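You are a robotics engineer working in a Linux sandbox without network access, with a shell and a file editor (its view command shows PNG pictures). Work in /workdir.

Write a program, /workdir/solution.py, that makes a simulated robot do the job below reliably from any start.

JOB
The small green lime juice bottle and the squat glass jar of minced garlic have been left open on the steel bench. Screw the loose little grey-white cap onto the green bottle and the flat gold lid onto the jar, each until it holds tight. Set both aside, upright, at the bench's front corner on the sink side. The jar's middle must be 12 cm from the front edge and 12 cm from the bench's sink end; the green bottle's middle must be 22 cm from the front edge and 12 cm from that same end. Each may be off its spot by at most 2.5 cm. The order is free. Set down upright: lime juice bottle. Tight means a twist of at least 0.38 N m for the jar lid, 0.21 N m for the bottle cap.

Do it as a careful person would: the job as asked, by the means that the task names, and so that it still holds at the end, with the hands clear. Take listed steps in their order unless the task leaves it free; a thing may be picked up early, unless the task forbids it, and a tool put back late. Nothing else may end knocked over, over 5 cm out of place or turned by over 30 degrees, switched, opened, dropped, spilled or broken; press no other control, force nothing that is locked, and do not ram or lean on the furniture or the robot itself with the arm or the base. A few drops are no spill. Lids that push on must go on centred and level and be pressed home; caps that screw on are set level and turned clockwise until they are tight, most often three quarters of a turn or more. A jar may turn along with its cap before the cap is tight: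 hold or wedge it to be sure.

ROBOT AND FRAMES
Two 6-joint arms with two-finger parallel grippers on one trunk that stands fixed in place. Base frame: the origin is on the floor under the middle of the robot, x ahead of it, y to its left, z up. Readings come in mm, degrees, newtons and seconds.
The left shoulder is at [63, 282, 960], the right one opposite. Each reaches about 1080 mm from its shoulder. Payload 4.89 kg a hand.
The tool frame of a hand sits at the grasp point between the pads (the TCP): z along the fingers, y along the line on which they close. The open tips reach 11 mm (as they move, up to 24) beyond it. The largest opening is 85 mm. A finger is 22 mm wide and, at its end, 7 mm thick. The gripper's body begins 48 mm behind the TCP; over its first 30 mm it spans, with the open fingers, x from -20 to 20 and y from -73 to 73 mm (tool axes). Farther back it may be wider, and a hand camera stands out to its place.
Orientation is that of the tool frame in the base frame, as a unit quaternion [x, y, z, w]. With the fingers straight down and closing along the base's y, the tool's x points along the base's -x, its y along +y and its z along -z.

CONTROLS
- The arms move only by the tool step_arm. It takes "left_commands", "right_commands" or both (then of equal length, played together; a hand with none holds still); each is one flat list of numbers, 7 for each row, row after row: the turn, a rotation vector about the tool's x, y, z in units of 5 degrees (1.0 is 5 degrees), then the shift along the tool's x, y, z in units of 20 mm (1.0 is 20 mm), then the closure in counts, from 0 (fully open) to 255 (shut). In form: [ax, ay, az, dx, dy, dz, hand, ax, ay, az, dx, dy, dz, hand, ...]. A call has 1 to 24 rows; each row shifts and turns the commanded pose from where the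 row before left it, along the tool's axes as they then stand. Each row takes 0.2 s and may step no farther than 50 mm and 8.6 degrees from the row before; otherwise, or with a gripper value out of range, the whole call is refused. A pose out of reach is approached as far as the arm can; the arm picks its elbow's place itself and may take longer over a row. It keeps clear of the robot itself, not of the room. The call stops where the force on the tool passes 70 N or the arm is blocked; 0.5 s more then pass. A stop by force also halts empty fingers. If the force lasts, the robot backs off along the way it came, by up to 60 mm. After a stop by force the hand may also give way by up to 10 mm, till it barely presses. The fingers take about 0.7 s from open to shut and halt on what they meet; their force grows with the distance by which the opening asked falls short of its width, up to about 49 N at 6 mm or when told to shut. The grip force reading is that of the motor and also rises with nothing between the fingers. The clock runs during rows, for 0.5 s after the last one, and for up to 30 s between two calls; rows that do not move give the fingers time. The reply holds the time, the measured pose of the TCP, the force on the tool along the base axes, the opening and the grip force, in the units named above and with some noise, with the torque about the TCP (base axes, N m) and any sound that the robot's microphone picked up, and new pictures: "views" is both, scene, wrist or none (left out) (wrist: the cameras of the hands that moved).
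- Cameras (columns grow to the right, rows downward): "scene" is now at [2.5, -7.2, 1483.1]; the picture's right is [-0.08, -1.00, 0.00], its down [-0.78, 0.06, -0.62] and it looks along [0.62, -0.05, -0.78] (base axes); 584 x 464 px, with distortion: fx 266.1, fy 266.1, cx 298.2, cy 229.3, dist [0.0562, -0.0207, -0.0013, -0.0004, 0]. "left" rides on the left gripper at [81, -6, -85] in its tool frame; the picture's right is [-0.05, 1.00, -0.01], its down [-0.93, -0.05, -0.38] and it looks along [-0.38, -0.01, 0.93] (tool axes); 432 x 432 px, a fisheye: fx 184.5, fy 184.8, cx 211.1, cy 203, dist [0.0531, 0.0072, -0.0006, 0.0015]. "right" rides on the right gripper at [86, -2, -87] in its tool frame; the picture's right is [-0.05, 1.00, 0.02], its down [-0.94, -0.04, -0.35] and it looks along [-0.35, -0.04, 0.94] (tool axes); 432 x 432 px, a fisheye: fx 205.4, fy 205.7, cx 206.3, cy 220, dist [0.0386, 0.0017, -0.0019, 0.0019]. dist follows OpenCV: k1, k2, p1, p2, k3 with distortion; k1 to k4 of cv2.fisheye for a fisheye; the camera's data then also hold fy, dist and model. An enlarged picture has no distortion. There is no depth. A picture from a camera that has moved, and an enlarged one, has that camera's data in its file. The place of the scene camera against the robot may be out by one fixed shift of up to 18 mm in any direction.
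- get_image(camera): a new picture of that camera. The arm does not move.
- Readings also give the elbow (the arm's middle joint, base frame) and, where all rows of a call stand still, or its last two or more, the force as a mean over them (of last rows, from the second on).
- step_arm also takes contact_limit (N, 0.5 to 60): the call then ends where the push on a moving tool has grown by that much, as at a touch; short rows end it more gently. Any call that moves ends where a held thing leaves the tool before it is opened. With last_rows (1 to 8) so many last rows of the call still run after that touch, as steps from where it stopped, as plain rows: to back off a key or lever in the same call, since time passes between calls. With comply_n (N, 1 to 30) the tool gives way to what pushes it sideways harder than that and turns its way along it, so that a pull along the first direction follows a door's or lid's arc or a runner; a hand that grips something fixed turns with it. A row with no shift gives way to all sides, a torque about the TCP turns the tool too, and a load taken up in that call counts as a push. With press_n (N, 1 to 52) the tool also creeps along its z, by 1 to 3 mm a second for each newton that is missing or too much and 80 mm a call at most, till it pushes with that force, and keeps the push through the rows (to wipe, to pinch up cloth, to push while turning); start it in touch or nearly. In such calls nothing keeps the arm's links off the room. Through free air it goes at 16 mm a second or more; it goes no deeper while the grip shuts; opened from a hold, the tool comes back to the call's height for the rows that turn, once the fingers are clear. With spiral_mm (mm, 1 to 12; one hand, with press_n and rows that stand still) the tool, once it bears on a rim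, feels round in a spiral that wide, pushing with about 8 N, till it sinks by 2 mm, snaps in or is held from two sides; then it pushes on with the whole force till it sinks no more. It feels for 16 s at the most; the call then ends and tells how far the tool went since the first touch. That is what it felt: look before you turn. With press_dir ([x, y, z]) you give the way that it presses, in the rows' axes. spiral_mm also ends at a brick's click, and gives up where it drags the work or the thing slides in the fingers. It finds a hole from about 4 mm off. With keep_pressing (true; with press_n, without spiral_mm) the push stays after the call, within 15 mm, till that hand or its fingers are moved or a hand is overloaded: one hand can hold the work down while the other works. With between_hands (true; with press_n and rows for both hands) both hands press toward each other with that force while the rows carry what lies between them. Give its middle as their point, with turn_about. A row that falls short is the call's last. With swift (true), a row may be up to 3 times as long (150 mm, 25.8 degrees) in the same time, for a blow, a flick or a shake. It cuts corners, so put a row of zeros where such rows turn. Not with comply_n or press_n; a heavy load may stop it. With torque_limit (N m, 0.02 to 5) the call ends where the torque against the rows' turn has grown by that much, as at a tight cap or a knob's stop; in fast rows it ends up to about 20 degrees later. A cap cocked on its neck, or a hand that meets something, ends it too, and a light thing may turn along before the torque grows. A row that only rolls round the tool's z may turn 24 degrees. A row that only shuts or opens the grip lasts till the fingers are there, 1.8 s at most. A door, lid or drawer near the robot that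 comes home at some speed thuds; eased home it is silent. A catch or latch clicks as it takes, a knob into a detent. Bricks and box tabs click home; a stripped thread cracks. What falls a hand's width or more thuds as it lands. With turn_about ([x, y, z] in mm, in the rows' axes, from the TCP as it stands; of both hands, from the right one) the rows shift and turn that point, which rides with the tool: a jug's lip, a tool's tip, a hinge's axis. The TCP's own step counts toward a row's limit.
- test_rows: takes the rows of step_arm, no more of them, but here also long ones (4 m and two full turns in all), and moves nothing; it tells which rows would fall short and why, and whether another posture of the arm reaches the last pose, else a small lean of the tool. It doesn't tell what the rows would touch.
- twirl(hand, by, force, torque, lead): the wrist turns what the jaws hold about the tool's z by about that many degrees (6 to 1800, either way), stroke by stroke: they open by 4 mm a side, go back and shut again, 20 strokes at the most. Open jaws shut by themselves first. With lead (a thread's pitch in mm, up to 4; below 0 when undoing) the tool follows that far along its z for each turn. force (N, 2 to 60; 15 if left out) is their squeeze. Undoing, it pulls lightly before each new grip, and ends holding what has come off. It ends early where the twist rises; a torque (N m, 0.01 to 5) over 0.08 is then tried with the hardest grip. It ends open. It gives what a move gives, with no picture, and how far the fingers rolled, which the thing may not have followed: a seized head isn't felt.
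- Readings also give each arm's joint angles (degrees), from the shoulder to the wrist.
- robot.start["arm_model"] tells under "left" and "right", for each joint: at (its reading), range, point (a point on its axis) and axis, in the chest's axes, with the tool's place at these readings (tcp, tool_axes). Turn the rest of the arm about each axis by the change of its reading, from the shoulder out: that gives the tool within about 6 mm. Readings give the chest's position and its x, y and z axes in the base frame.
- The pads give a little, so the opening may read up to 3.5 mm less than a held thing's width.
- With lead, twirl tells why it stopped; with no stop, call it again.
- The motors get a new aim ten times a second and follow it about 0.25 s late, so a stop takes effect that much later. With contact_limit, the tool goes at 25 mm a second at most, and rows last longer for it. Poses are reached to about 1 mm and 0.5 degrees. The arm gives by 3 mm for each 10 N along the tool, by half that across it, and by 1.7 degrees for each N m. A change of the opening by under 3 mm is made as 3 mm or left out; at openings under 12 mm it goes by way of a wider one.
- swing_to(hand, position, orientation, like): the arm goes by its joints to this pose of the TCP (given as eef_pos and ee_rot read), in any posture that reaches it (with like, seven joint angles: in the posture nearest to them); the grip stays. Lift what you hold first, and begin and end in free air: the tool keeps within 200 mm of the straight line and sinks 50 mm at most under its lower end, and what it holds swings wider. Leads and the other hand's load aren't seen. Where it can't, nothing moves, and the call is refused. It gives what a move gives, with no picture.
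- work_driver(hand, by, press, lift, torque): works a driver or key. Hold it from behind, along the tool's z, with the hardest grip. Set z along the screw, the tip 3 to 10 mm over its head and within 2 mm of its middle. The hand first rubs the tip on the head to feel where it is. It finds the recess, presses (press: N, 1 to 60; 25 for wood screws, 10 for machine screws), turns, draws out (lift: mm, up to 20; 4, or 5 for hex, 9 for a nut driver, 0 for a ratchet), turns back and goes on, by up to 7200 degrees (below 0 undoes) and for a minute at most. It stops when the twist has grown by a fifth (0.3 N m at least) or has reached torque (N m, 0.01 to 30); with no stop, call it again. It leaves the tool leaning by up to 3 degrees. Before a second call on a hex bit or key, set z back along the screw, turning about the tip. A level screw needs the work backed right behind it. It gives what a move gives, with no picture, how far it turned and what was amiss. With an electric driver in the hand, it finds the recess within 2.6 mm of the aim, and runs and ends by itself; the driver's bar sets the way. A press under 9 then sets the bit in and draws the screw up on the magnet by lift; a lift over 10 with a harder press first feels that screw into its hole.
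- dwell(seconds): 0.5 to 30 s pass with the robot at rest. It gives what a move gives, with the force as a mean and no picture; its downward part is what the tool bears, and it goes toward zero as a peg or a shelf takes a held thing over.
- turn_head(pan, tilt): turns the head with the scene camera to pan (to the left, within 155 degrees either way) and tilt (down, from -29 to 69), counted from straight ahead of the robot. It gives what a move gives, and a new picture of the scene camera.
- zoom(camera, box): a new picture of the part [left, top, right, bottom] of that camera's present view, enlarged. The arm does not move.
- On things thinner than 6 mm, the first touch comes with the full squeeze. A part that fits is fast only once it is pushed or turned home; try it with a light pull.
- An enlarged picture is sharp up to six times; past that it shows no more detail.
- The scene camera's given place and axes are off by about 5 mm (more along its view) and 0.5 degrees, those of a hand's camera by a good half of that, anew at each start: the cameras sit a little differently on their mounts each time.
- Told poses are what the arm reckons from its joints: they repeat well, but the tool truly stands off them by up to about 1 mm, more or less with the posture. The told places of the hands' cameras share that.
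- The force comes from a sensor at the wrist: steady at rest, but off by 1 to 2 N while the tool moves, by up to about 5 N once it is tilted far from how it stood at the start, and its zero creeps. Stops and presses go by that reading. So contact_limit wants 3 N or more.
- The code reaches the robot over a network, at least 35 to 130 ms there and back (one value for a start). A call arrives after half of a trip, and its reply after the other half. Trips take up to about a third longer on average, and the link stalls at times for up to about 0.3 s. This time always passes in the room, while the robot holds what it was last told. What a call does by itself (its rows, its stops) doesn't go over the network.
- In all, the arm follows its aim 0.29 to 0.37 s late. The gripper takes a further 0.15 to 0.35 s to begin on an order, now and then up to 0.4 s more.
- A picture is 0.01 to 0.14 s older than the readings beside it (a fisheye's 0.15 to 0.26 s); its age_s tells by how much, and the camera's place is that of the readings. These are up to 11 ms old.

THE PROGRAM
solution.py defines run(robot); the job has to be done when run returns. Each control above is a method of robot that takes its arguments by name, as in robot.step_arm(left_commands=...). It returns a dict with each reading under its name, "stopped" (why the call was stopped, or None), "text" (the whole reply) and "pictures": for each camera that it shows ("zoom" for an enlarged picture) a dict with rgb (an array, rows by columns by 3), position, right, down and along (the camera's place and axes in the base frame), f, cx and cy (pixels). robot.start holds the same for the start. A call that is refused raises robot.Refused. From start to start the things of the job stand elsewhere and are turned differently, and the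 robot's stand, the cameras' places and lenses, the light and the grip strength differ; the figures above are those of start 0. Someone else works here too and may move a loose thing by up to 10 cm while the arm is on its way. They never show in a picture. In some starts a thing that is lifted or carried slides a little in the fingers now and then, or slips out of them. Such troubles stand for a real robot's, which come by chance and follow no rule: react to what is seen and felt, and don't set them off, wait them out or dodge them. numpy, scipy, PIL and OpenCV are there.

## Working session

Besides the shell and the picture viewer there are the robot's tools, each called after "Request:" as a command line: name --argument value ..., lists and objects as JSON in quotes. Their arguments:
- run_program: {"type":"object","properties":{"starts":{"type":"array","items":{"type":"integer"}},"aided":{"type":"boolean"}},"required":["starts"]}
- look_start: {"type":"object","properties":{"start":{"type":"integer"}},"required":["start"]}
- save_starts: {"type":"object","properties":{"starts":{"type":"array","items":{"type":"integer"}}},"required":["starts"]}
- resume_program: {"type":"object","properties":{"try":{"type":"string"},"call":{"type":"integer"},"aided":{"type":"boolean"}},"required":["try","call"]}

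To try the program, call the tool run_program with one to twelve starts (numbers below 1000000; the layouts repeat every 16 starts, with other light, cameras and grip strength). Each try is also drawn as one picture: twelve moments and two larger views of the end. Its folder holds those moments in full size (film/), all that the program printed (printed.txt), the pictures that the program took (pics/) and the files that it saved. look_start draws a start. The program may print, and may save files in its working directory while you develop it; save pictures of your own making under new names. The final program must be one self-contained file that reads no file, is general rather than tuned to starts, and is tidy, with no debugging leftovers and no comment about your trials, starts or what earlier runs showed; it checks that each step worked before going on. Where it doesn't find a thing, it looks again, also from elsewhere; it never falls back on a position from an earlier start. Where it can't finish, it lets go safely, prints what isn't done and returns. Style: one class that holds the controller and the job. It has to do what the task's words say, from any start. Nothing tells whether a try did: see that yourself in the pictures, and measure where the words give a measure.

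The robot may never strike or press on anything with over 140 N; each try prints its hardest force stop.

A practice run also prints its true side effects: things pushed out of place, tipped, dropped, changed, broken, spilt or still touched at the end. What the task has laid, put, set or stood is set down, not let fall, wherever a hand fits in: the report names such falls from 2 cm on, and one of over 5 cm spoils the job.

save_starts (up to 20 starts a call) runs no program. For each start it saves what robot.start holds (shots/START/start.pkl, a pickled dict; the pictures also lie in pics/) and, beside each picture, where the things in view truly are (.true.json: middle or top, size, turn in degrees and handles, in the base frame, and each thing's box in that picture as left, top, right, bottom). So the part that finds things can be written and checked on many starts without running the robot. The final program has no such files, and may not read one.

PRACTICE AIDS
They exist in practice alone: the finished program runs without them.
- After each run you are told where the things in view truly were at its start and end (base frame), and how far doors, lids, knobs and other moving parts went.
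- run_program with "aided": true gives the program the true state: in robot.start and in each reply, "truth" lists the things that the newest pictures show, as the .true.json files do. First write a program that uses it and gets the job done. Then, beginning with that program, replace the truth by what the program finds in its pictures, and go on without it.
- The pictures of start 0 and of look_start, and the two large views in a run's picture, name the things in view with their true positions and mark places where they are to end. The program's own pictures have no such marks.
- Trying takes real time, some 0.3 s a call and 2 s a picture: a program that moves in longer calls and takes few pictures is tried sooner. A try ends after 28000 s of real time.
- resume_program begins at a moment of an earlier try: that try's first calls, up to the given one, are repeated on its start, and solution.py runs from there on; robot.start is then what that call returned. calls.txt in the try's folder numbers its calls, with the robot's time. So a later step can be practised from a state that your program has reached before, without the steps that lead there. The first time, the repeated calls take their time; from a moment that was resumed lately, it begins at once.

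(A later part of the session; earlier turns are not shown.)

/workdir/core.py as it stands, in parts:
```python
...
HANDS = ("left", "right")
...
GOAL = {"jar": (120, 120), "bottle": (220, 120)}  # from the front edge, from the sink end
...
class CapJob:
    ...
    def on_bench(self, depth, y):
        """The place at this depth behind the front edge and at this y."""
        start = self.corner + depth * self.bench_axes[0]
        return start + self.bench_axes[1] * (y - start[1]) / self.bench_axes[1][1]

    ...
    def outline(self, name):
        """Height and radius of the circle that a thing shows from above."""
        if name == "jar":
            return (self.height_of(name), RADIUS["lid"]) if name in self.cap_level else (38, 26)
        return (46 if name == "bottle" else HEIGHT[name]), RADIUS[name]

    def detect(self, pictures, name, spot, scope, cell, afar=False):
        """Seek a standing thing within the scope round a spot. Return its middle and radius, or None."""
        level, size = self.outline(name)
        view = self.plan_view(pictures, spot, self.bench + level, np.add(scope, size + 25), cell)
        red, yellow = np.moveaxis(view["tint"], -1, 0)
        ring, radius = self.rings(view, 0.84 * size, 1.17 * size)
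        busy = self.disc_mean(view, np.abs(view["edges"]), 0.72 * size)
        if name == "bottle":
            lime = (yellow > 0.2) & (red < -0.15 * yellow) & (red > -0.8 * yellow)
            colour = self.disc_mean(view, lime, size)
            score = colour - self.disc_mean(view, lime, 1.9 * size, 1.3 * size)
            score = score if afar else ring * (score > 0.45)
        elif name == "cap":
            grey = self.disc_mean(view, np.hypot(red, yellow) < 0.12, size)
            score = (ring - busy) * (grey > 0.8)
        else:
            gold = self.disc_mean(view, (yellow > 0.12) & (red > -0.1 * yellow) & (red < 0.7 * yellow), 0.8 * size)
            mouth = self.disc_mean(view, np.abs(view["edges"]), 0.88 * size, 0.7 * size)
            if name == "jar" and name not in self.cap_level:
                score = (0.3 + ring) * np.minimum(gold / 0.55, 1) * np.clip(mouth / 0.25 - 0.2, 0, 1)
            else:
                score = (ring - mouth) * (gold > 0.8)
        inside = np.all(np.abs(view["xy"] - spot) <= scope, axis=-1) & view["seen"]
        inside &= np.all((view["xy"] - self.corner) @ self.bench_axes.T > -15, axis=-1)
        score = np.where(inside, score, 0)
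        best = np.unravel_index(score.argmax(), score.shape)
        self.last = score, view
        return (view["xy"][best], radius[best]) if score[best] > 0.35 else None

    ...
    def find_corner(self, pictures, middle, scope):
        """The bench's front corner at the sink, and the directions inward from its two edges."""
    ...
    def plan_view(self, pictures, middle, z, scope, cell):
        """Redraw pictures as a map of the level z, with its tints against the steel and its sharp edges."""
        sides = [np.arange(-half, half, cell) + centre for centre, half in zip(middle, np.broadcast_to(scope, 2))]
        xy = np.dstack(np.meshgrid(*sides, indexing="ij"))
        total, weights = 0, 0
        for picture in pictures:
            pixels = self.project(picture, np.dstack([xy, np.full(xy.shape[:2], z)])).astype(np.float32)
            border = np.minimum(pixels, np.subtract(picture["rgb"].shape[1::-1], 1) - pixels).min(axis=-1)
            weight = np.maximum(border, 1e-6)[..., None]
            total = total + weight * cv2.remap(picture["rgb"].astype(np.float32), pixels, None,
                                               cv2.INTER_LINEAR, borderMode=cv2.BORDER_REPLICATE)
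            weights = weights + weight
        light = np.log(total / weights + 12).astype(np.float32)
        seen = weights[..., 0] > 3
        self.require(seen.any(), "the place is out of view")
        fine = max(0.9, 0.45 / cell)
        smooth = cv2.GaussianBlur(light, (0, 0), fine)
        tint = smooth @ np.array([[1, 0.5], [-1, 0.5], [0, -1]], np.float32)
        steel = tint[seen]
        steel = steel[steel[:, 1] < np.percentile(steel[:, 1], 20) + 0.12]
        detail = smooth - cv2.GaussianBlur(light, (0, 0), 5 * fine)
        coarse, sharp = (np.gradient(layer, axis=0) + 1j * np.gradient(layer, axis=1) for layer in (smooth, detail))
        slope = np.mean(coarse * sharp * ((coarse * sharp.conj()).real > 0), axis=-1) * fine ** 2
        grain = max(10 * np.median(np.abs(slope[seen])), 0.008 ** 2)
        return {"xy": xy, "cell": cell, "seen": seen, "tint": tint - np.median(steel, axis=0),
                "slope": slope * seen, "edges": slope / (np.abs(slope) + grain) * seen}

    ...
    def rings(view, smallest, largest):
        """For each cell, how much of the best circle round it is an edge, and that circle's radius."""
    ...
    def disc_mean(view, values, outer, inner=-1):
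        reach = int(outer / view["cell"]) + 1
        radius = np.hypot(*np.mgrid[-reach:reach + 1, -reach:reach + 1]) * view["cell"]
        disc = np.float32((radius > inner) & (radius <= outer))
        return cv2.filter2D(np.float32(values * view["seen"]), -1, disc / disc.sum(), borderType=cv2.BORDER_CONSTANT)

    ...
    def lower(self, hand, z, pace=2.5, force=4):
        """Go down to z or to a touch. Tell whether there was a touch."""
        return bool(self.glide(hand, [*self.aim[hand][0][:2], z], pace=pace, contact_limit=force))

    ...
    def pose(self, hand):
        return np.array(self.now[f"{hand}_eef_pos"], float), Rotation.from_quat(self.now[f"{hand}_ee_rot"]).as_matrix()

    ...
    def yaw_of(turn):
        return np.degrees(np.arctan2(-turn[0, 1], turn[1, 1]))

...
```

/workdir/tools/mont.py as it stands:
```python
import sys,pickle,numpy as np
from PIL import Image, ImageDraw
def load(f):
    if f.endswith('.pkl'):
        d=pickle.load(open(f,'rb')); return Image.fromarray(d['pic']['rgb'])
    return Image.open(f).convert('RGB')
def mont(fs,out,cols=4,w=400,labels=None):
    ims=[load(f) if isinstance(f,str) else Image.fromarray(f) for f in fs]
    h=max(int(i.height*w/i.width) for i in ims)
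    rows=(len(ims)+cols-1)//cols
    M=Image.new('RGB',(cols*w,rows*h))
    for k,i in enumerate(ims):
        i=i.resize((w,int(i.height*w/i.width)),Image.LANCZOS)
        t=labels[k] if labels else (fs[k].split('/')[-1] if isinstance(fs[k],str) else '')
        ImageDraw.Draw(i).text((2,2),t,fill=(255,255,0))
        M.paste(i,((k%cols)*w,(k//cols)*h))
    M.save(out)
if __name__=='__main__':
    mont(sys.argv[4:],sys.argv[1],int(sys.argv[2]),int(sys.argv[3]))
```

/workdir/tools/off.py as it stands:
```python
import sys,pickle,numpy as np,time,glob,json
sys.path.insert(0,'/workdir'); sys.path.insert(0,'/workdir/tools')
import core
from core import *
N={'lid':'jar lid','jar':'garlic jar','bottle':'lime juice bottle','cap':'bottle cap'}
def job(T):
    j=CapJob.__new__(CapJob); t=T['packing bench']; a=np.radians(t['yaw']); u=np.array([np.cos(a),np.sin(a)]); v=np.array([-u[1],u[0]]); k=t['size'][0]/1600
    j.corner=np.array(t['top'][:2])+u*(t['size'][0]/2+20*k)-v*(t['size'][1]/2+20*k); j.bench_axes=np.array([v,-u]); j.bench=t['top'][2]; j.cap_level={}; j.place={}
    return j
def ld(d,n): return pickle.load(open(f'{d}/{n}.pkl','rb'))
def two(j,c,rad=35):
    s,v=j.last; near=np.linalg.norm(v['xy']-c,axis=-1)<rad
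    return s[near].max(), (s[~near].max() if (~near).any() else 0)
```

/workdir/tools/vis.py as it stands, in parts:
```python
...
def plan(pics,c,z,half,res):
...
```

View /tmp/m.png

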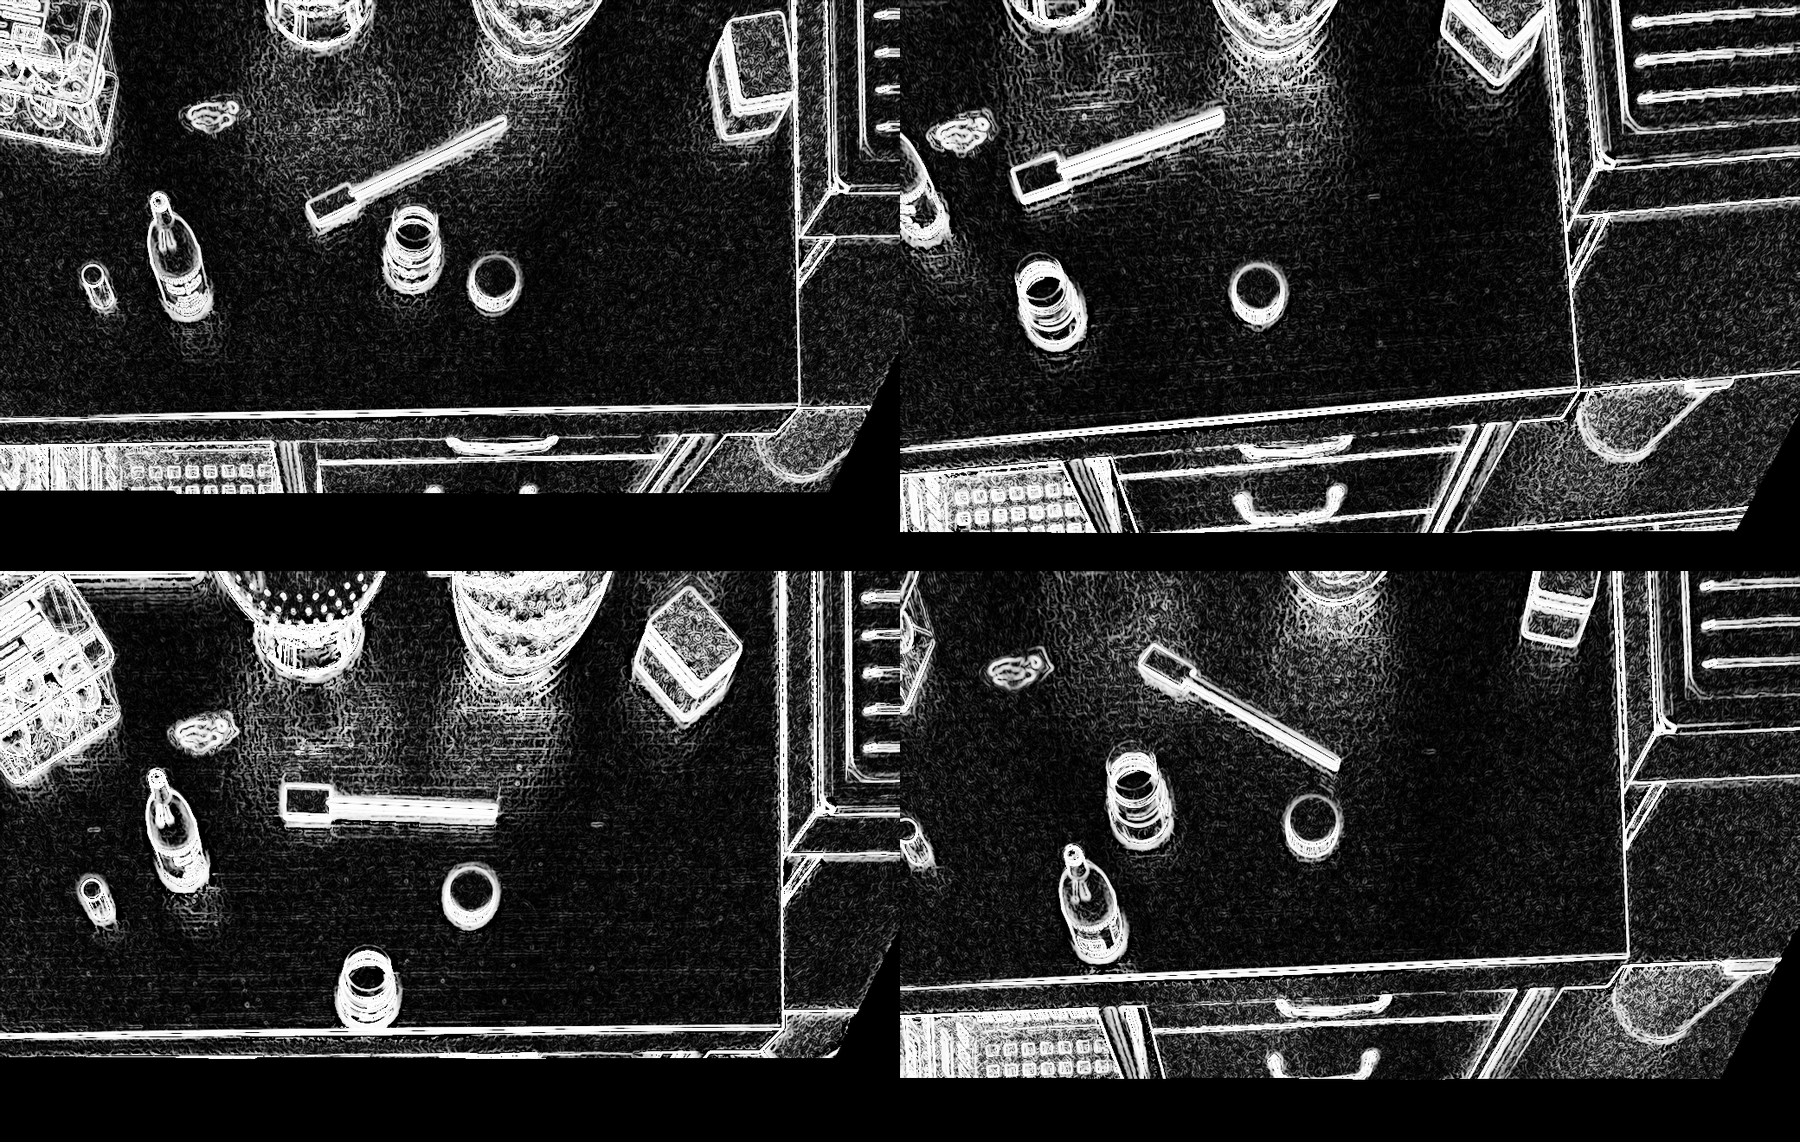

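View /tmp/m2.png

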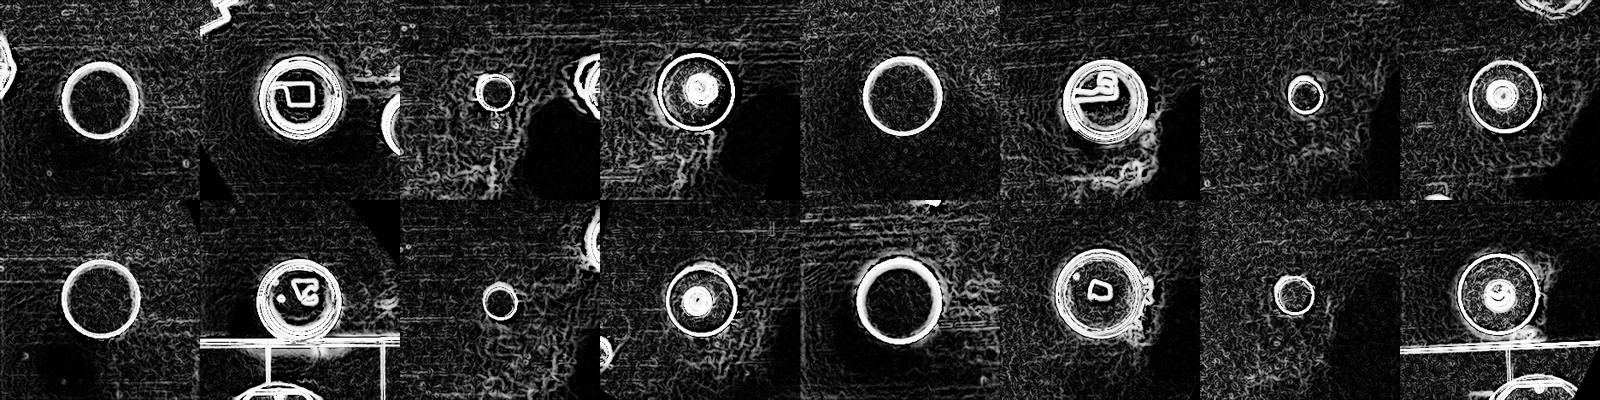

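```bash
cd /workdir && python3 - <<'E'
s=open('core.py').read()
s=s.replace("""        busy = self.disc_mean(view, np.abs(view["edges"]), 0.72 * size)
""","""        busy = self.disc_mean(view, np.abs(view["edges"]) > 0.75, 0.75 * size)
""")
s=s.replace("""            mouth = self.disc_mean(view, np.abs(view["edges"]), 0.88 * size, 0.7 * size)
            if name == "jar" and name not in self.cap_level:
                score = (0.3 + ring) * np.minimum(gold / 0.55, 1) * np.clip(mouth / 0.25 - 0.2, 0, 1)
            else:
                score = (ring - mouth) * (gold > 0.8)
""","""            score = (ring - 3 * busy) * (gold > 0.8)
            if name == "jar" and name not in self.cap_level:
                by_a_lid = ndimage.maximum_filter(score, int(1.5 * size / cell)) > 0.4
                score = (0.3 + ring) * np.minimum(gold / 0.55, 1) * ~by_a_lid
            self.dbg = ring, busy, gold
""")
open('core.py','w').write(s)
E
cat > /tmp/a.py <<'E'
import sys; sys.path.insert(0,'tools')
from off import *
np.set_printoptions(precision=0,suppress=True)
for s in map(int,sys.argv[1:]):
    d=f'runs/009_start{s}'; T=ld(d,'cap_c')['T']; j=job(T); tiles=[ld(d,f'tile{i}')['pic'] for i in range(3)]
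    line=''
    for k,n in N.items():
        c=np.array(T[n]['centre'][:2])
        f=j.detect(tiles,k,j.on_bench(200,60),(240,600),1.0,afar=True); line+=f'{k:6s} {s:2d} %.2f/%.2f'%two(j,c,45)+f' {f and f[0]-c}'
        for x in 'ab':
            f=j.detect([ld(d,k+'_'+x)['pic']],k,c,120,.6); line+=f' |{x} %.2f/%.2f'%two(j,c)+f' {f and f[0]-c}'
        f=j.detect([ld(d,k+'_c')['pic']],k,c,12,.6,afar=True); line+=f' |c %.2f'%two(j,c)[0]+f' {f and f[0]-c} x'
        for o in N:
            if o!=k:
                m=0
                for x in 'abc':
                    j.detect([ld(d,o+'_'+x)['pic']],k,np.array(T[N[o]]['centre'][:2]),30,.6,afar=x=='c'); m=max(m,j.last[0].max())
                line+=f' {o[0]}{m:.2f}'
        line+='\n'
    print(line,end='')
E
export OMP_NUM_THREADS=1; (python3 /tmp/a.py 0 1 2 3 4 5 > /tmp/o1 & python3 /tmp/a.py 6 7 8 9 10 > /tmp/o2; wait); cat /tmp/o1 /tmp/o2 | sort -s -k1,1
```

```text
bottle  0 0.92/0.57 [14. -6.] |a 0.98/0.00 [1. 1.] |b 0.99/0.00 [-2.  1.] |c 0.90 [-2.  3.] x l0.00 j0.02 c0.00
bottle  1 0.90/0.49 [-2. -6.] |a 0.99/0.00 [6. 3.] |b 0.99/0.00 [-5. -1.] |c 0.88 [-1.  4.] x l0.00 j0.01 c0.00
bottle  2 0.85/0.61 [12. 27.] |a 0.97/0.00 [ 2. -3.] |b 0.96/0.00 [-2.  3.] |c 0.80 [1. 1.] x l0.00 j0.02 c0.00
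bottle  3 0.92/0.42 [ 8. -4.] |a 0.99/0.00 [ 2. -1.] |b 0.99/0.00 [-3.  0.] |c 0.89 [-0.  2.] x l0.00 j0.01 c0.00
bottle  4 0.89/0.53 [-3. -5.] |a 0.98/0.00 [ 0. -1.] |b 0.99/0.00 [1. 3.] |c 0.89 [1. 0.] x l0.00 j0.01 c0.00
bottle  5 0.87/0.38 [ 7. 13.] |a 0.94/0.00 [-2. -1.] |b 0.99/0.00 [3. 0.] |c 0.76 [-2. -1.] x l0.00 j0.02 c0.00
bottle  6 0.78/0.47 [ 2. 12.] |a 0.94/0.00 [ 3. -2.] |b 0.97/0.00 [-4.  1.] |c 0.94 [-2.  2.] x l0.00 j0.01 c0.00
bottle  7 0.93/0.60 [4. 8.] |a 0.98/0.00 [4. 1.] |b 0.99/0.00 [-3. -0.] |c 0.90 [-3.  4.] x l0.00 j0.01 c0.00
bottle  8 0.92/0.53 [-4.  2.] |a 0.94/0.00 [-0. -3.] |b 0.93/0.00 [2. 2.] |c 0.90 [-0. -2.] x l0.00 j0.01 c0.00
bottle  9 0.82/0.56 [15.  9.] |a 0.86/0.00 [ 1. -0.] |b 0.95/0.00 [0. 1.] |c 0.96 [-0. -0.] x l0.00 j0.01 c0.00
bottle 10 0.83/0.73 [16. 24.] |a 0.95/0.00 [3. 0.] |b 0.96/0.00 [-4. -3.] |c 0.90 [-3.  3.] x l0.00 j0.02 c0.00
cap     0 0.89/0.44 [15. -3.] |a 0.95/0.18 [2. 1.] |b 0.94/0.16 [-3.  0.] |c 0.86 [-2.  2.] x l0.15 j0.16 b0.18
cap     1 0.89/0.42 [-2. -6.] |a 0.93/0.18 [5. 3.] |b 0.90/0.18 [-4. -2.] |c 0.89 [-1.  4.] x l0.19 j0.13 b0.23
cap     2 0.86/0.43 [10. 27.] |a 0.92/0.18 [ 3. -4.] |b 0.89/0.20 [-2.  3.] |c 0.82 [1. 1.] x l0.14 j0.15 b0.18
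cap     3 0.94/0.42 [ 9. -3.] |a 0.85/0.17 [ 3. -2.] |b 0.93/0.17 [-3. -0.] |c 0.88 [0. 2.] x l0.22 j0.18 b0.16
cap     4 0.87/0.47 [-4. -5.] |a 0.95/0.29 [ 1. -2.] |b 0.93/0.20 [1. 1.] |c 0.89 [ 3. -0.] x l0.18 j0.15 b0.19
cap     5 0.92/0.53 [ 8. 14.] |a 0.88/0.22 [-2. -0.] |b 0.86/0.21 [2. 0.] |c 0.81 [-2. -2.] x l0.17 j0.14 b0.22
cap     6 0.81/0.33 [ 3. 16.] |a 0.92/0.23 [ 4. -2.] |b 0.93/0.19 [-3.  1.] |c 0.90 [-0.  3.] x l0.17 j0.16 b0.22
cap     7 0.93/0.39 [4. 9.] |a 0.93/0.16 [3. 4.] |b 0.94/0.13 [-3. -1.] |c 0.86 [-2.  3.] x l0.20 j0.14 b0.21
cap     8 0.88/0.37 [-4.  3.] |a 0.96/0.20 [-0. -2.] |b 0.97/0.17 [1. 2.] |c 0.92 [ 2. -1.] x l0.18 j0.15 b0.17
cap     9 0.93/0.39 [17.  8.] |a 0.92/0.12 [1. 1.] |b 0.93/0.13 [-0.  3.] |c 0.84 [1. 0.] x l0.20 j0.11 b0.25
cap    10 0.92/0.48 [16. 26.] |a 0.93/0.19 [3. 1.] |b 0.93/0.19 [-3. -2.] |c 0.88 [-2.  3.] x l0.15 j0.12 b0.22
jar     0 1.14/0.69 [ -0. -10.] |a 1.15/0.81 [ 2. -2.] |b 1.27/0.83 [-2.  1.] |c 0.00 None x l0.28 b0.57 c0.00
jar     1 1.10/0.56 [-12.  -8.] |a 1.27/0.27 [ 1. -1.] |b 1.20/0.25 [-1. -1.] |c 0.00 None x l0.30 b0.56 c0.00
jar     2 1.11/0.66 [-2. 20.] |a 1.19/0.16 [-2. -4.] |b 1.22/0.13 [1. 4.] |c 0.00 None x l0.30 b0.47 c0.00
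jar     3 0.92/0.73 [-11. -10.] |a 0.46/0.17 [25. -3.] |b 1.20/0.17 [-3.  1.] |c 0.00 None x l0.27 b0.59 c0.00
jar     4 0.69/0.66 [-38.  -9.] |a 1.25/0.15 [ 2. -2.] |b 1.26/0.19 [1. 4.] |c 0.00 None x l0.28 b0.57 c0.00
jar     5 1.20/0.67 [ 8. 14.] |a 1.20/0.13 [-0. -1.] |b 1.19/0.14 [-1.  1.] |c 0.00 None x l0.28 b0.40 c0.00
jar     6 1.12/0.74 [ 4. 12.] |a 0.37/0.21 [-17.  -5.] |b 1.22/0.18 [-2.  5.] |c 0.00 None x l0.28 b0.51 c0.00
jar     7 1.13/0.75 [0. 8.] |a 0.41/0.18 [-19.  -1.] |b 1.20/0.19 [-4. -1.] |c 0.00 None x l0.30 b0.55 c0.00
jar     8 1.11/0.72 [-9.  1.] |a 1.27/0.17 [-1. -1.] |b 1.23/0.13 [2. 2.] |c 1.23 [ 2. -1.] x l0.34 b0.56 c0.48
jar     9 1.15/0.73 [16.  9.] |a 0.37/0.15 [-19.  11.] |b 1.22/0.13 [1. 2.] |c 0.00 None x l0.32 b0.68 c0.00
jar    10 1.18/0.77 [16. 22.] |a 1.24/0.18 [1. 1.] |b 1.28/0.21 [-4. -2.] |c 0.00 None x l0.29 b0.56 c0.00
lid     0 0.85/0.34 [ 11. -10.] |a 0.94/0.00 [ 4. -3.] |b 0.94/0.59 [-4.  3.] |c 0.92 [3. 3.] x j0.91 b0.00 c0.00
lid     1 0.77/0.26 [-4. -8.] |a 0.95/0.45 [-0. -0.] |b 0.93/0.39 [0. 1.] |c 0.92 [1. 1.] x j0.78 b0.00 c0.00
lid     2 0.85/0.24 [ 9. 20.] |a 0.93/0.00 [ 3. -2.] |b 0.93/0.00 [-1. -1.] |c 0.87 [ 0. -0.] x j0.75 b0.00 c0.00
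lid     3 0.87/0.00 [ 8. -8.] |a 0.94/0.00 [-5. -2.] |b 0.94/0.00 [ 3. -0.] |c 0.94 [-2. -3.] x j0.82 b0.00 c0.00
lid     4 0.74/0.57 [ -3. -12.] |a 0.93/0.00 [-1. -5.] |b 0.94/0.00 [1. 3.] |c 0.90 [ 4. -2.] x j0.87 b0.00 c0.00
lid     5 0.87/0.24 [10. 13.] |a 0.93/0.00 [ 1. -1.] |b 0.91/0.00 [-2.  1.] |c 0.89 [1. 1.] x j0.84 b0.00 c0.00
lid     6 0.74/0.12 [-5.  4.] |a 0.95/0.00 [ 1. -0.] |b 0.96/0.00 [ 1. -2.] |c 0.96 [1. 0.] x j0.79 b0.00 c0.00
lid     7 0.82/0.32 [7. 7.] |a 0.95/0.00 [-1.  0.] |b 0.94/0.00 [ 1. -0.] |c 0.95 [1. 1.] x j0.78 b0.00 c0.00
lid     8 0.77/0.20 [-1.  0.] |a 0.97/0.00 [ 2. -3.] |b 0.94/0.00 [-3.  3.] |c 0.95 [1. 1.] x j0.66 b0.00 c0.09
lid     9 0.88/0.13 [14. 12.] |a 0.95/0.00 [-2. -2.] |b 0.91/0.00 [1. 3.] |c 0.91 [ 3. -0.] x j0.75 b0.00 c0.00
lid    10 0.88/0.17 [14. 17.] |a 0.95/0.00 [ 1. -6.] |b 0.94/0.00 [-0.  6.] |c 0.93 [7. 3.] x j0.88 b0.00 c0.00
```

```bash
cd /workdir && cat > /tmp/b.py <<'E'
import sys; sys.path.insert(0,'tools')
from off import *
from mont import mont
ims=[]
for s in [0,3,4,6,9]:
    d=f'runs/009_start{s}'; T=ld(d,'cap_c')['T']; j=job(T); tiles=[ld(d,f'tile{i}')['pic'] for i in range(3)]
    A=[];Bb=[]
    for k in ['jar','lid']:
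        c=np.array(T[N[k]]['centre'][:2])
        for P in [tiles]+[[ld(d,k+'_'+x)['pic']] for x in 'abc']:
            z=j.bench+j.outline(k)[0]
            v=j.plan_view(P,c,z,60,.6 if len(P)==1 else 1.0)
            from vis import plan
            q=plan(P,c,z,60,.6)
            A.append(np.clip(np.exp(q['L'])-12,0,255).astype(np.uint8)[::-1,::-1])
            Bb.append(np.repeat((np.abs(v['edges'])*255).astype(np.uint8)[::-1,::-1,None],3,2))
    ims+=A+Bb
mont(ims,'/tmp/m2.png',8,170)
E
python3 /tmp/b.py
```

```text
(no output)
```

View /tmp/m2.png

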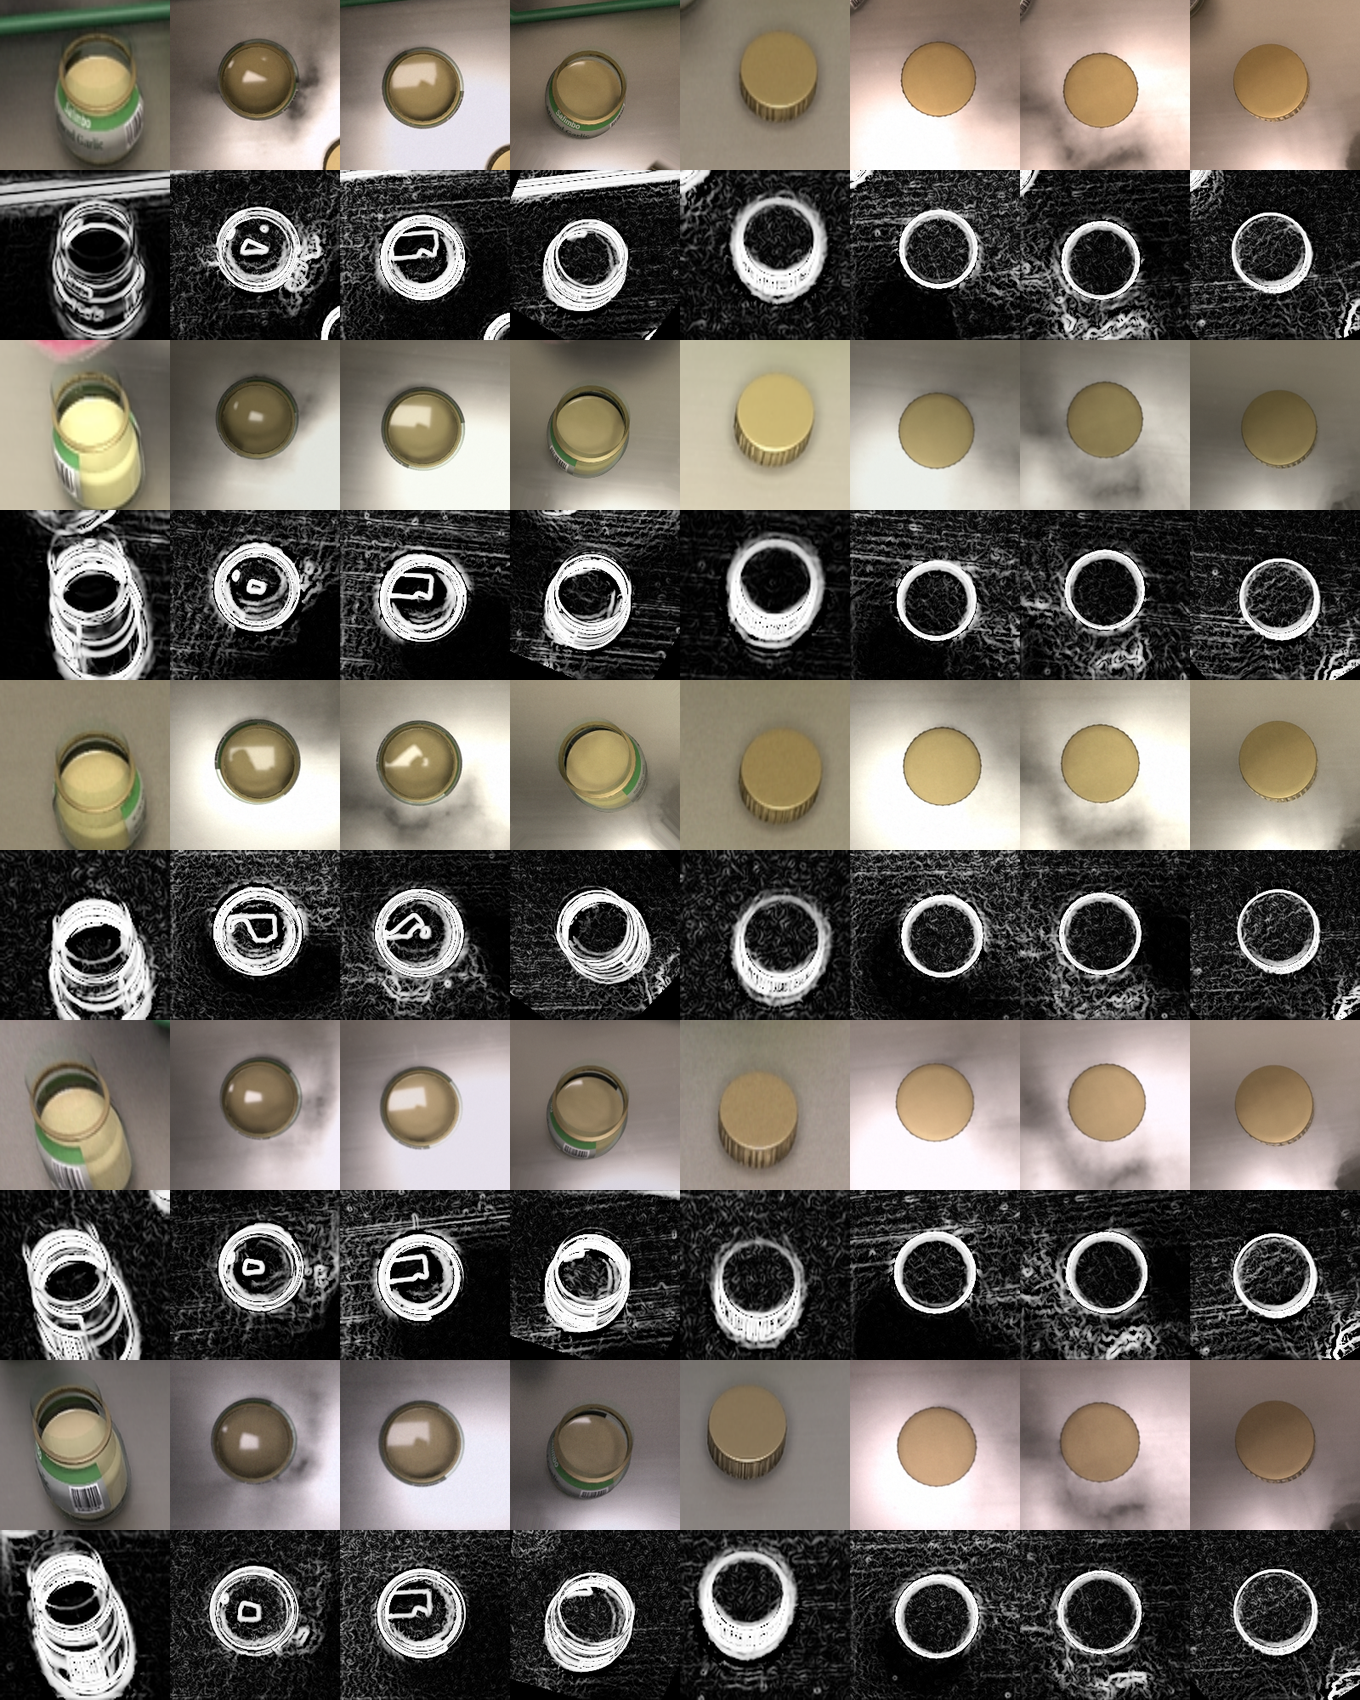

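```bash
cd /workdir && python3 - <<'E'
s=open('core.py').read()
s=s.replace("""        return {"xy": xy, "cell": cell, "seen": seen, "tint": tint - np.median(steel, axis=0),
                "slope": slope * seen,""","""        return {"xy": xy, "cell": cell, "seen": seen, "tint": tint - np.median(steel, axis=0),
                "light": smooth[..., 0], "slope": slope * seen,""")
open('core.py','w').write(s)
E
cat > /tmp/b.py <<'E'
import sys; sys.path.insert(0,'tools')
from off import *
np.set_printoptions(precision=2,suppress=True,linewidth=200)
R={}
for s in range(11):
    d=f'runs/009_start{s}'; T=ld(d,'cap_c')['T']; j=job(T); tiles=[ld(d,f'tile{i}')['pic'] for i in range(3)]
    for k in ['jar','lid']:
        c=np.array(T[N[k]]['centre'][:2])
        for x,P in zip('sabc',[tiles]+[[ld(d,k+'_'+x)['pic']] for x in 'abc']):
          for as_ in ['jar','lid']:
            z=j.bench+j.outline(as_)[0]
            v=j.plan_view(P,c,z,110,.6 if len(P)==1 else 1.0)
            red,yellow=np.moveaxis(v['tint'],-1,0)
            ring,rad=j.rings(v,22,31)
            gold=j.disc_mean(v,(yellow > 0.12) & (red > -0.1 * yellow) & (red < 0.7 * yellow),21)
            ok=(ring>.5)&(gold>.55)&(np.linalg.norm(v['xy']-c,axis=-1)<(62 if x=='s' else 25))
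            if x=='s': ok&=np.abs(v['xy'][...,1]-c[1])<35
            L=v['light']-v['light'][ok].mean(); r=23 if as_=='lid' else 21
            sd=np.sqrt(np.maximum(j.disc_mean(v,L**2,r)-j.disc_mean(v,L,r)**2,0))
            ar=j.disc_mean(v,np.abs(v['edges'])>.75,35)
            b=np.unravel_index((ring*ok).argmax(),ok.shape)
            f=(sd[b],ar[b]) if k==as_ else ((sd[ok].min(),ar[ok].min()) if k=='jar' else (sd[ok].max(),ar[ok].max()))
            R.setdefault((as_,x,k),[]).append(f)
for k in sorted(R): a=np.array(R[k]); print(k,'sd',a[:,0],'area',a[:,1])
E
python3 /tmp/b.py
```

```text
('jar', 'a', 'jar') sd [0.22 0.22 0.21 0.15 0.18 0.18 0.16 0.2  0.17 0.2  0.2 ] area [0.41 0.37 0.44 0.41 0.4  0.43 0.4  0.36 0.45 0.33 0.47]
('jar', 'a', 'lid') sd [0.12 0.11 0.11 0.12 0.1  0.12 0.11 0.11 0.12 0.11 0.09] area [0.15 0.15 0.14 0.18 0.16 0.13 0.19 0.19 0.18 0.17 0.18]
('jar', 'b', 'jar') sd [0.22 0.22 0.18 0.18 0.18 0.19 0.15 0.2  0.22 0.19 0.21] area [0.41 0.35 0.39 0.44 0.41 0.4  0.41 0.4  0.44 0.35 0.46]
('jar', 'b', 'lid') sd [0.09 0.09 0.09 0.07 0.08 0.08 0.09 0.09 0.09 0.08 0.06] area [0.17 0.14 0.13 0.17 0.16 0.14 0.2  0.21 0.18 0.17 0.19]
('jar', 'c', 'jar') sd [0.09 0.26 0.32 0.21 0.23 0.12 0.32 0.24 0.38 0.15 0.07] area [0.36 0.34 0.38 0.38 0.35 0.38 0.4  0.34 0.44 0.34 0.4 ]
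('jar', 'c', 'lid') sd [0.11 0.12 0.13 0.12 0.11 0.1  0.13 0.13 0.14 0.13 0.1 ] area [0.13 0.12 0.11 0.15 0.14 0.12 0.16 0.16 0.15 0.14 0.15]
('jar', 's', 'jar') sd [0.11 0.26 0.09 0.08 0.19 0.21 0.49 0.37 0.45 0.61 0.44] area [0.47 0.48 0.61 0.57 0.5  0.55 0.48 0.54 0.49 0.59 0.48]
('jar', 's', 'lid') sd [0.14 0.17 0.14 0.11 0.09 0.15 0.14 0.14 0.16 0.23 0.15] area [0.39 0.28 0.39 0.4  0.31 0.45 0.29 0.33 0.29 0.46 0.46]
('lid', 'a', 'jar') sd [0.17 0.19 0.19 0.14 0.17 0.14 0.16 0.2  0.16 0.19 0.13] area [0.33 0.34 0.4  0.33 0.32 0.37 0.32 0.28 0.4  0.28 0.36]
('lid', 'a', 'lid') sd [0.09 0.07 0.05 0.08 0.05 0.09 0.08 0.05 0.07 0.06 0.05] area [0.17 0.17 0.15 0.21 0.18 0.15 0.22 0.23 0.2  0.2  0.21]
('lid', 'b', 'jar') sd [0.16 0.18 0.16 0.16 0.17 0.17 0.13 0.17 0.16 0.17 0.17] area [0.38 0.34 0.37 0.38 0.34 0.34 0.35 0.35 0.4  0.29 0.35]
('lid', 'b', 'lid') sd [0.05 0.05 0.04 0.04 0.04 0.05 0.05 0.04 0.05 0.04 0.04] area [0.18 0.15 0.14 0.21 0.18 0.16 0.22 0.23 0.2  0.18 0.2 ]
('lid', 'c', 'jar') sd [0.06 0.08 0.08 0.05 0.05 0.06 0.06 0.06 0.12 0.06 0.04] area [0.28 0.27 0.32 0.3  0.27 0.27 0.32 0.28 0.37 0.26 0.31]
('lid', 'c', 'lid') sd [0.1  0.11 0.11 0.1  0.1  0.08 0.11 0.11 0.12 0.12 0.08] area [0.16 0.14 0.12 0.18 0.16 0.14 0.19 0.2  0.18 0.16 0.19]
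('lid', 's', 'jar') sd [0.13 0.19 0.1  0.11 0.08 0.11 0.12 0.1  0.15 0.16 0.13] area [0.45 0.39 0.5  0.55 0.39 0.37 0.45 0.49 0.43 0.54 0.53]
('lid', 's', 'lid') sd [0.01 0.02 0.01 0.01 0.01 0.01 0.01 0.01 0.01 0.01 0.01] area [0.36 0.29 0.35 0.34 0.27 0.38 0.24 0.28 0.26 0.35 0.37]
```

```bash
cd /workdir && python3 - <<'E'
s=open('core.py').read()
a=s.index("        busy = self.disc_mean(view, np.abs(view[\"edges\"]) > 0.75")
b=s.index("        inside = np.all(np.abs(view[\"xy\"] - spot)")
s=s[:a]+'''        sharp = np.abs(view["edges"]) > 0.75
        if name == "bottle":
            lime = (yellow > 0.2) & (red < -0.15 * yellow) & (red > -0.8 * yellow)
            score = self.disc_mean(view, lime, size) - self.disc_mean(view, lime, 1.9 * size, 1.3 * size)
            score = score if afar else ring * (score > 0.45)
        elif name == "cap":
            grey = self.disc_mean(view, np.hypot(red, yellow) < 0.12, size)
            score = (ring - self.disc_mean(view, sharp, 0.75 * size)) * (grey > 0.8)
        else:
            gold = self.disc_mean(view, (yellow > 0.12) & (red > -0.1 * yellow) & (red < 0.7 * yellow), 0.8 * size)
            score = ring * (gold > 0.55)
            if "jar" not in self.cap_level:
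                # The loose lid is an even disc with one rim; the open jar is mottled and has several.
                mean, square = (self.disc_mean(view, view["light"] ** power, 0.8 * size) for power in (1, 2))
                mottled = self.disc_mean(view, sharp, 35) + 2 * np.sqrt(np.abs(square - mean ** 2)) > 0.46
                score *= (score == ndimage.maximum_filter(score, int(50 / cell))) & (mottled == (name == "jar"))
'''+s[b:]
s=s.replace('"light": smooth[..., 0],','"light": smooth[..., 0] - 5,').replace("if score[best] > 0.35 else","if score[best] > 0.6 else")
open('core.py','w').write(s)
E
export OMP_NUM_THREADS=1; (python3 /tmp/a.py 0 1 2 3 4 5 > /tmp/o1 & python3 /tmp/a.py 6 7 8 9 10 > /tmp/o2; wait); cat /tmp/o1 /tmp/o2 | sort -s -k1,1 | grep -E '^(jar|lid)'
```

```text
jar     0 0.84/0.00 [ -0. -10.] |a 0.85/0.51 [ 2. -2.] |b 0.97/0.53 [-2.  1.] |c 0.94 [-2.  4.] x l0.00 b0.00 c0.00
jar     1 0.80/0.26 [-12.  -8.] |a 0.97/0.00 [ 1. -1.] |b 0.90/0.00 [-1. -1.] |c 0.90 [-1. -1.] x l0.00 b0.00 c0.00
jar     2 0.81/0.36 [-2. 20.] |a 0.89/0.00 [-2. -4.] |b 0.92/0.00 [1. 4.] |c 0.94 [-1.  2.] x l0.00 b0.00 c0.00
jar     3 0.55/0.34 None |a 0.95/0.00 [ 5. -2.] |b 0.90/0.00 [-3.  1.] |c 0.95 [1. 2.] x l0.00 b0.00 c0.00
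jar     4 0.78/0.36 [ -9. -10.] |a 0.95/0.00 [ 2. -2.] |b 0.96/0.00 [1. 4.] |c 0.90 [ 4. -2.] x l0.00 b0.00 c0.00
jar     5 0.90/0.37 [ 8. 14.] |a 0.90/0.00 [-0. -1.] |b 0.89/0.00 [-1.  1.] |c 0.94 [0. 0.] x l0.00 b0.00 c0.00
jar     6 0.82/0.44 [ 4. 12.] |a 0.94/0.00 [ 4. -5.] |b 0.92/0.00 [-2.  5.] |c 0.96 [1. 3.] x l0.00 b0.00 c0.00
jar     7 0.83/0.41 [0. 8.] |a 0.86/0.00 [ 3. -0.] |b 0.90/0.00 [-4. -1.] |c 0.90 [-2.  4.] x l0.00 b0.00 c0.00
jar     8 0.81/0.42 [-9.  1.] |a 0.97/0.00 [-1. -1.] |b 0.93/0.00 [2. 2.] |c 0.93 [ 2. -1.] x l0.00 b0.00 c0.18
jar     9 0.85/0.43 [16.  9.] |a 0.83/0.00 [ 2. -0.] |b 0.92/0.00 [1. 2.] |c 0.89 [1. 1.] x l0.00 b0.00 c0.00
jar    10 0.88/0.47 [16. 22.] |a 0.94/0.00 [1. 1.] |b 0.98/0.00 [-4. -2.] |c 0.95 [-2.  3.] x l0.00 b0.00 c0.00
lid     0 0.85/0.00 [ 11. -10.] |a 0.94/0.00 [ 4. -3.] |b 0.94/0.00 [-4.  3.] |c 0.92 [3. 3.] x j0.00 b0.00 c0.00
lid     1 0.77/0.00 [-4. -8.] |a 0.95/0.00 [-0. -0.] |b 0.93/0.00 [0. 1.] |c 0.92 [1. 1.] x j0.00 b0.00 c0.00
lid     2 0.85/0.00 [ 9. 20.] |a 0.93/0.00 [ 3. -2.] |b 0.93/0.00 [-1. -1.] |c 0.87 [ 0. -0.] x j0.00 b0.00 c0.00
lid     3 0.87/0.00 [ 8. -8.] |a 0.94/0.00 [-5. -2.] |b 0.94/0.00 [ 3. -0.] |c 0.94 [-2. -3.] x j0.00 b0.00 c0.00
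lid     4 0.74/0.16 [ -3. -12.] |a 0.93/0.00 [-1. -5.] |b 0.94/0.00 [1. 3.] |c 0.90 [ 4. -2.] x j0.87 b0.00 c0.00
lid     5 0.87/0.21 [10. 13.] |a 0.93/0.00 [ 1. -1.] |b 0.91/0.00 [-2.  1.] |c 0.89 [1. 1.] x j0.92 b0.00 c0.00
lid     6 0.74/0.17 [-5.  4.] |a 0.95/0.00 [ 1. -0.] |b 0.96/0.00 [ 1. -2.] |c 0.96 [1. 0.] x j0.00 b0.00 c0.00
lid     7 0.82/0.00 [7. 7.] |a 0.95/0.00 [-1.  0.] |b 0.94/0.00 [ 1. -0.] |c 0.95 [1. 1.] x j0.00 b0.00 c0.00
lid     8 0.77/0.00 [-1.  0.] |a 0.97/0.00 [ 2. -3.] |b 0.94/0.00 [-3.  3.] |c 0.95 [1. 1.] x j0.00 b0.00 c0.00
lid     9 0.88/0.21 [14. 12.] |a 0.95/0.00 [-2. -2.] |b 0.91/0.00 [1. 3.] |c 0.91 [ 3. -0.] x j0.00 b0.00 c0.00
lid    10 0.88/0.19 [14. 17.] |a 0.95/0.00 [ 1. -6.] |b 0.94/0.00 [-0.  6.] |c 0.93 [7. 3.] x j0.00 b0.00 c0.00
```

```bash
cd /workdir && python3 - <<'E'
s=open('core.py').read()
s=s.replace('''            if "jar" not in self.cap_level:
                # The loose''','''            if "jar" not in self.cap_level and np.max(scope) > size:
                # The loose''').replace("if score[best] > 0.6 else","if score[best] > 0.5 else")
open('core.py','w').write(s)
E
cat > /tmp/c.py <<'E'
import sys; sys.path.insert(0,'tools')
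from off import *
np.set_printoptions(precision=0,suppress=True)
for s in map(int,sys.argv[1:]):
    d=f'runs/009_start{s}'; T=ld(d,'cap_c')['T']; j=job(T); tiles=[ld(d,f'tile{i}')['pic'] for i in range(3)]
    t=time.time(); z=j.bench; j.bench=890
    try: c,ax=j.find_corner(tiles,(700,-100),(330,520))
    except Exception as e: c=np.zeros(2); print(e)
    j.bench=z
    c2,ax2=j.find_corner([ld(d,'corner')['pic']],j.corner+np.array([150,150])@j.bench_axes,250)
    print(f'{s} {z:.0f} {j.corner} {c-j.corner} {c2-j.corner} {np.degrees(ax2[0,1]-j.bench_axes[0,1]):.1f} {time.time()-t:.1f}s')
E
export OMP_NUM_THREADS=1; (python3 /tmp/c.py 0 1 2 3 4 5 > /tmp/o1 & python3 /tmp/c.py 6 7 8 9 10 > /tmp/o2; wait); cat /tmp/o1 /tmp/o2
```

```text
0 877 [ 530. -401.] [ 1. -2.] [12.  4.] 0.0 1.6s
1 873 [ 562. -497.] [-18.   7.] [ 5. -0.] 0.2 1.4s
2 884 [ 570. -385.] [ 2. 23.] [5. 6.] 0.0 1.6s
3 886 [ 484. -467.] [-2. -2.] [-4.  4.] -0.7 1.6s
4 904 [ 489. -471.] [  4. -31.] [6. 1.] -0.0 1.6s
5 867 [ 497. -503.] [-9. 35.] [1. 7.] -0.2 1.4s
6 927 [ 592. -443.] [ 28. -26.] [11. -0.] 0.7 1.5s
7 891 [ 572. -427.] [13.  3.] [ 6. -3.] 0.5 1.5s
8 909 [ 503. -468.] [ 10. -17.] [5. 9.] -0.5 1.5s
9 918 [ 565. -450.] [48. -1.] [8. 0.] 0.2 1.4s
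10 897 [ 565. -388.] [26.  9.] [14. -4.] 1.0 1.5s
```

```bash
cd /workdir && cat > tools/dbg.py <<'E'


# ---- dev wrapper
import functools, pickle, time
np.set_printoptions(precision=2, suppress=True, linewidth=200)
_N = {'lid': 'jar lid', 'jar': 'garlic jar', 'bottle': 'lime juice bottle', 'cap': 'bottle cap'}
_f = lambda a: np.round(np.array(a, float), 2).tolist()


class Dbg(CapJob):
    depth = 0
    n = 0

    def __init__(self, robot):
        self.T = {}
        self.logf = open('log.txt', 'w')
        self.sums = []
        self.note(robot.start)
        super().__init__(robot)

    def log(self, *a):
        print('  ' * self.depth, *a, file=self.logf, flush=True)

    def note(self, rep):
        for t in rep.get('truth') or []:
            o = self.T.get(t['name'])
            self.T[t['name']] = t
            if t['name'] in _N.values() and (o is None or np.linalg.norm(np.subtract(o['centre'], t['centre'])) > .25 or abs(o['yaw'] - t['yaw']) > 1):
                self.log('      T', t['name'], t['centre'], 'yaw', t['yaw'], 'tilt', t.get('tilt'), t.get('foot_top_z'), t['size'] if o is None else '')

    def call(self, control, **k):
        self.n += 1
        rep = super().call(control, **k)
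        h = 'left' if 'left_commands' in k else 'right' if 'right_commands' in k else k.get('hand')
        o = {a: b for a, b in k.items() if 'commands' not in a}
        snd = [l for l in rep['text'].split('\n') if 'sound' in l.lower() or 'heard' in l.lower()]
        if h:
            self.log(f'#{self.n} t{rep["t"]:.0f}', h[0], len(k.get(h + '_commands', [])) // 7, o or '', rep[h + '_eef_pos'], 'yaw %.1f' % self.yaw_of(self.pose(h)[1]), 'F', rep[h + '_wrist_force'], 'M', rep[h + '_ft_torque'], 'w', rep[h + '_grip_width'], (rep['stopped'] or '')[:90], snd or '')
        elif control == 'dwell':
            self.log(f'#{self.n} dwell', *[(x[0], rep[x + '_wrist_force'], rep[x + '_ft_torque']) for x in HANDS], snd or '')
        else:
            self.log(f'#{self.n}', control, o, snd or '')
            if control == 'zoom' and self.T:
                pickle.dump(dict(pic=rep['pictures']['zoom'], T=dict(self.T), bench=self.bench, cam=k['camera'], st={a: b for a, b in self.now.items() if a != 'pictures'}), open(f'z{self.n}.pkl', 'wb'))
        self.note(rep)
        return rep

    def err(self, name):
        if name in self.place and _N.get(name) in self.T:
            return _f(self.place[name] - self.T[_N[name]]['centre'][:2])


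def _wrap(m):
    f = getattr(CapJob, m)

    def g(self, *a, **k):
        names = [x for x in a if isinstance(x, str)]
        self.log('>', m, *names)
        self.depth += 1
        n0 = self.n
        try:
            r = f(self, *a, **k)
        except Exception as e:
            self.depth -= 1
            self.log('!', m, repr(e)[:200])
            raise
        self.depth -= 1
        th = [x for x in names if x in _N]
        self.log('<', m, *names, '' if r is None else str(r).replace('\n', ''), *(('place', self.place.get(th[0]), 'err', self.err(th[0])) if th else ()))
        if m == 'seat':
            self.sums.append(f'{th[0]} probes {(self.n - n0 + 1) // 3}')
        if m == 'find_bench':
            self.log('BENCH', self.bench, self.corner, self.bench_axes[0], self.T.get('packing bench', {}).get('top'), self.place)
        if m == 'twist':
            self.tw = getattr(self, 'tw', []) + [r]
        if m == 'tighten':
            self.sums.append(f'{th[0]} twist {max(self.tw):.2f}/{len(self.tw)}')
            self.tw = []
        return r
    setattr(Dbg, m, g)


for _m in ('find_bench put_cap_on tighten set_aside gather bring_to_middle feel_rim seat hold end_hold relocate grasp carry put_down clear_hands '
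           'survey glance sight pinpoint measure confirm cap_in_hand find_corner twist').split() + globals().get('_MORE', []):
    if hasattr(CapJob, _m):
        _wrap(_m)


def run(robot):
    j = Dbg(robot)
    t = time.process_time()
    j.run()
    goals = {v: _f(j.corner + np.array(GOAL[v]) @ j.bench_axes) for v in GOAL} if j.corner is not None else None
    print('calls', j.n, 't', j.now['t'], 'cpu %.0f' % (time.process_time() - t), j.sums, goals)
E
cat > tools/mk.sh <<'E'
#!/bin/sh
cd /workdir && cat core.py tools/dbg.py $1 > solution.py && python3 -m py_compile solution.py
E
chmod +x tools/mk.sh; tools/mk.sh
```

```text
(no output)
```

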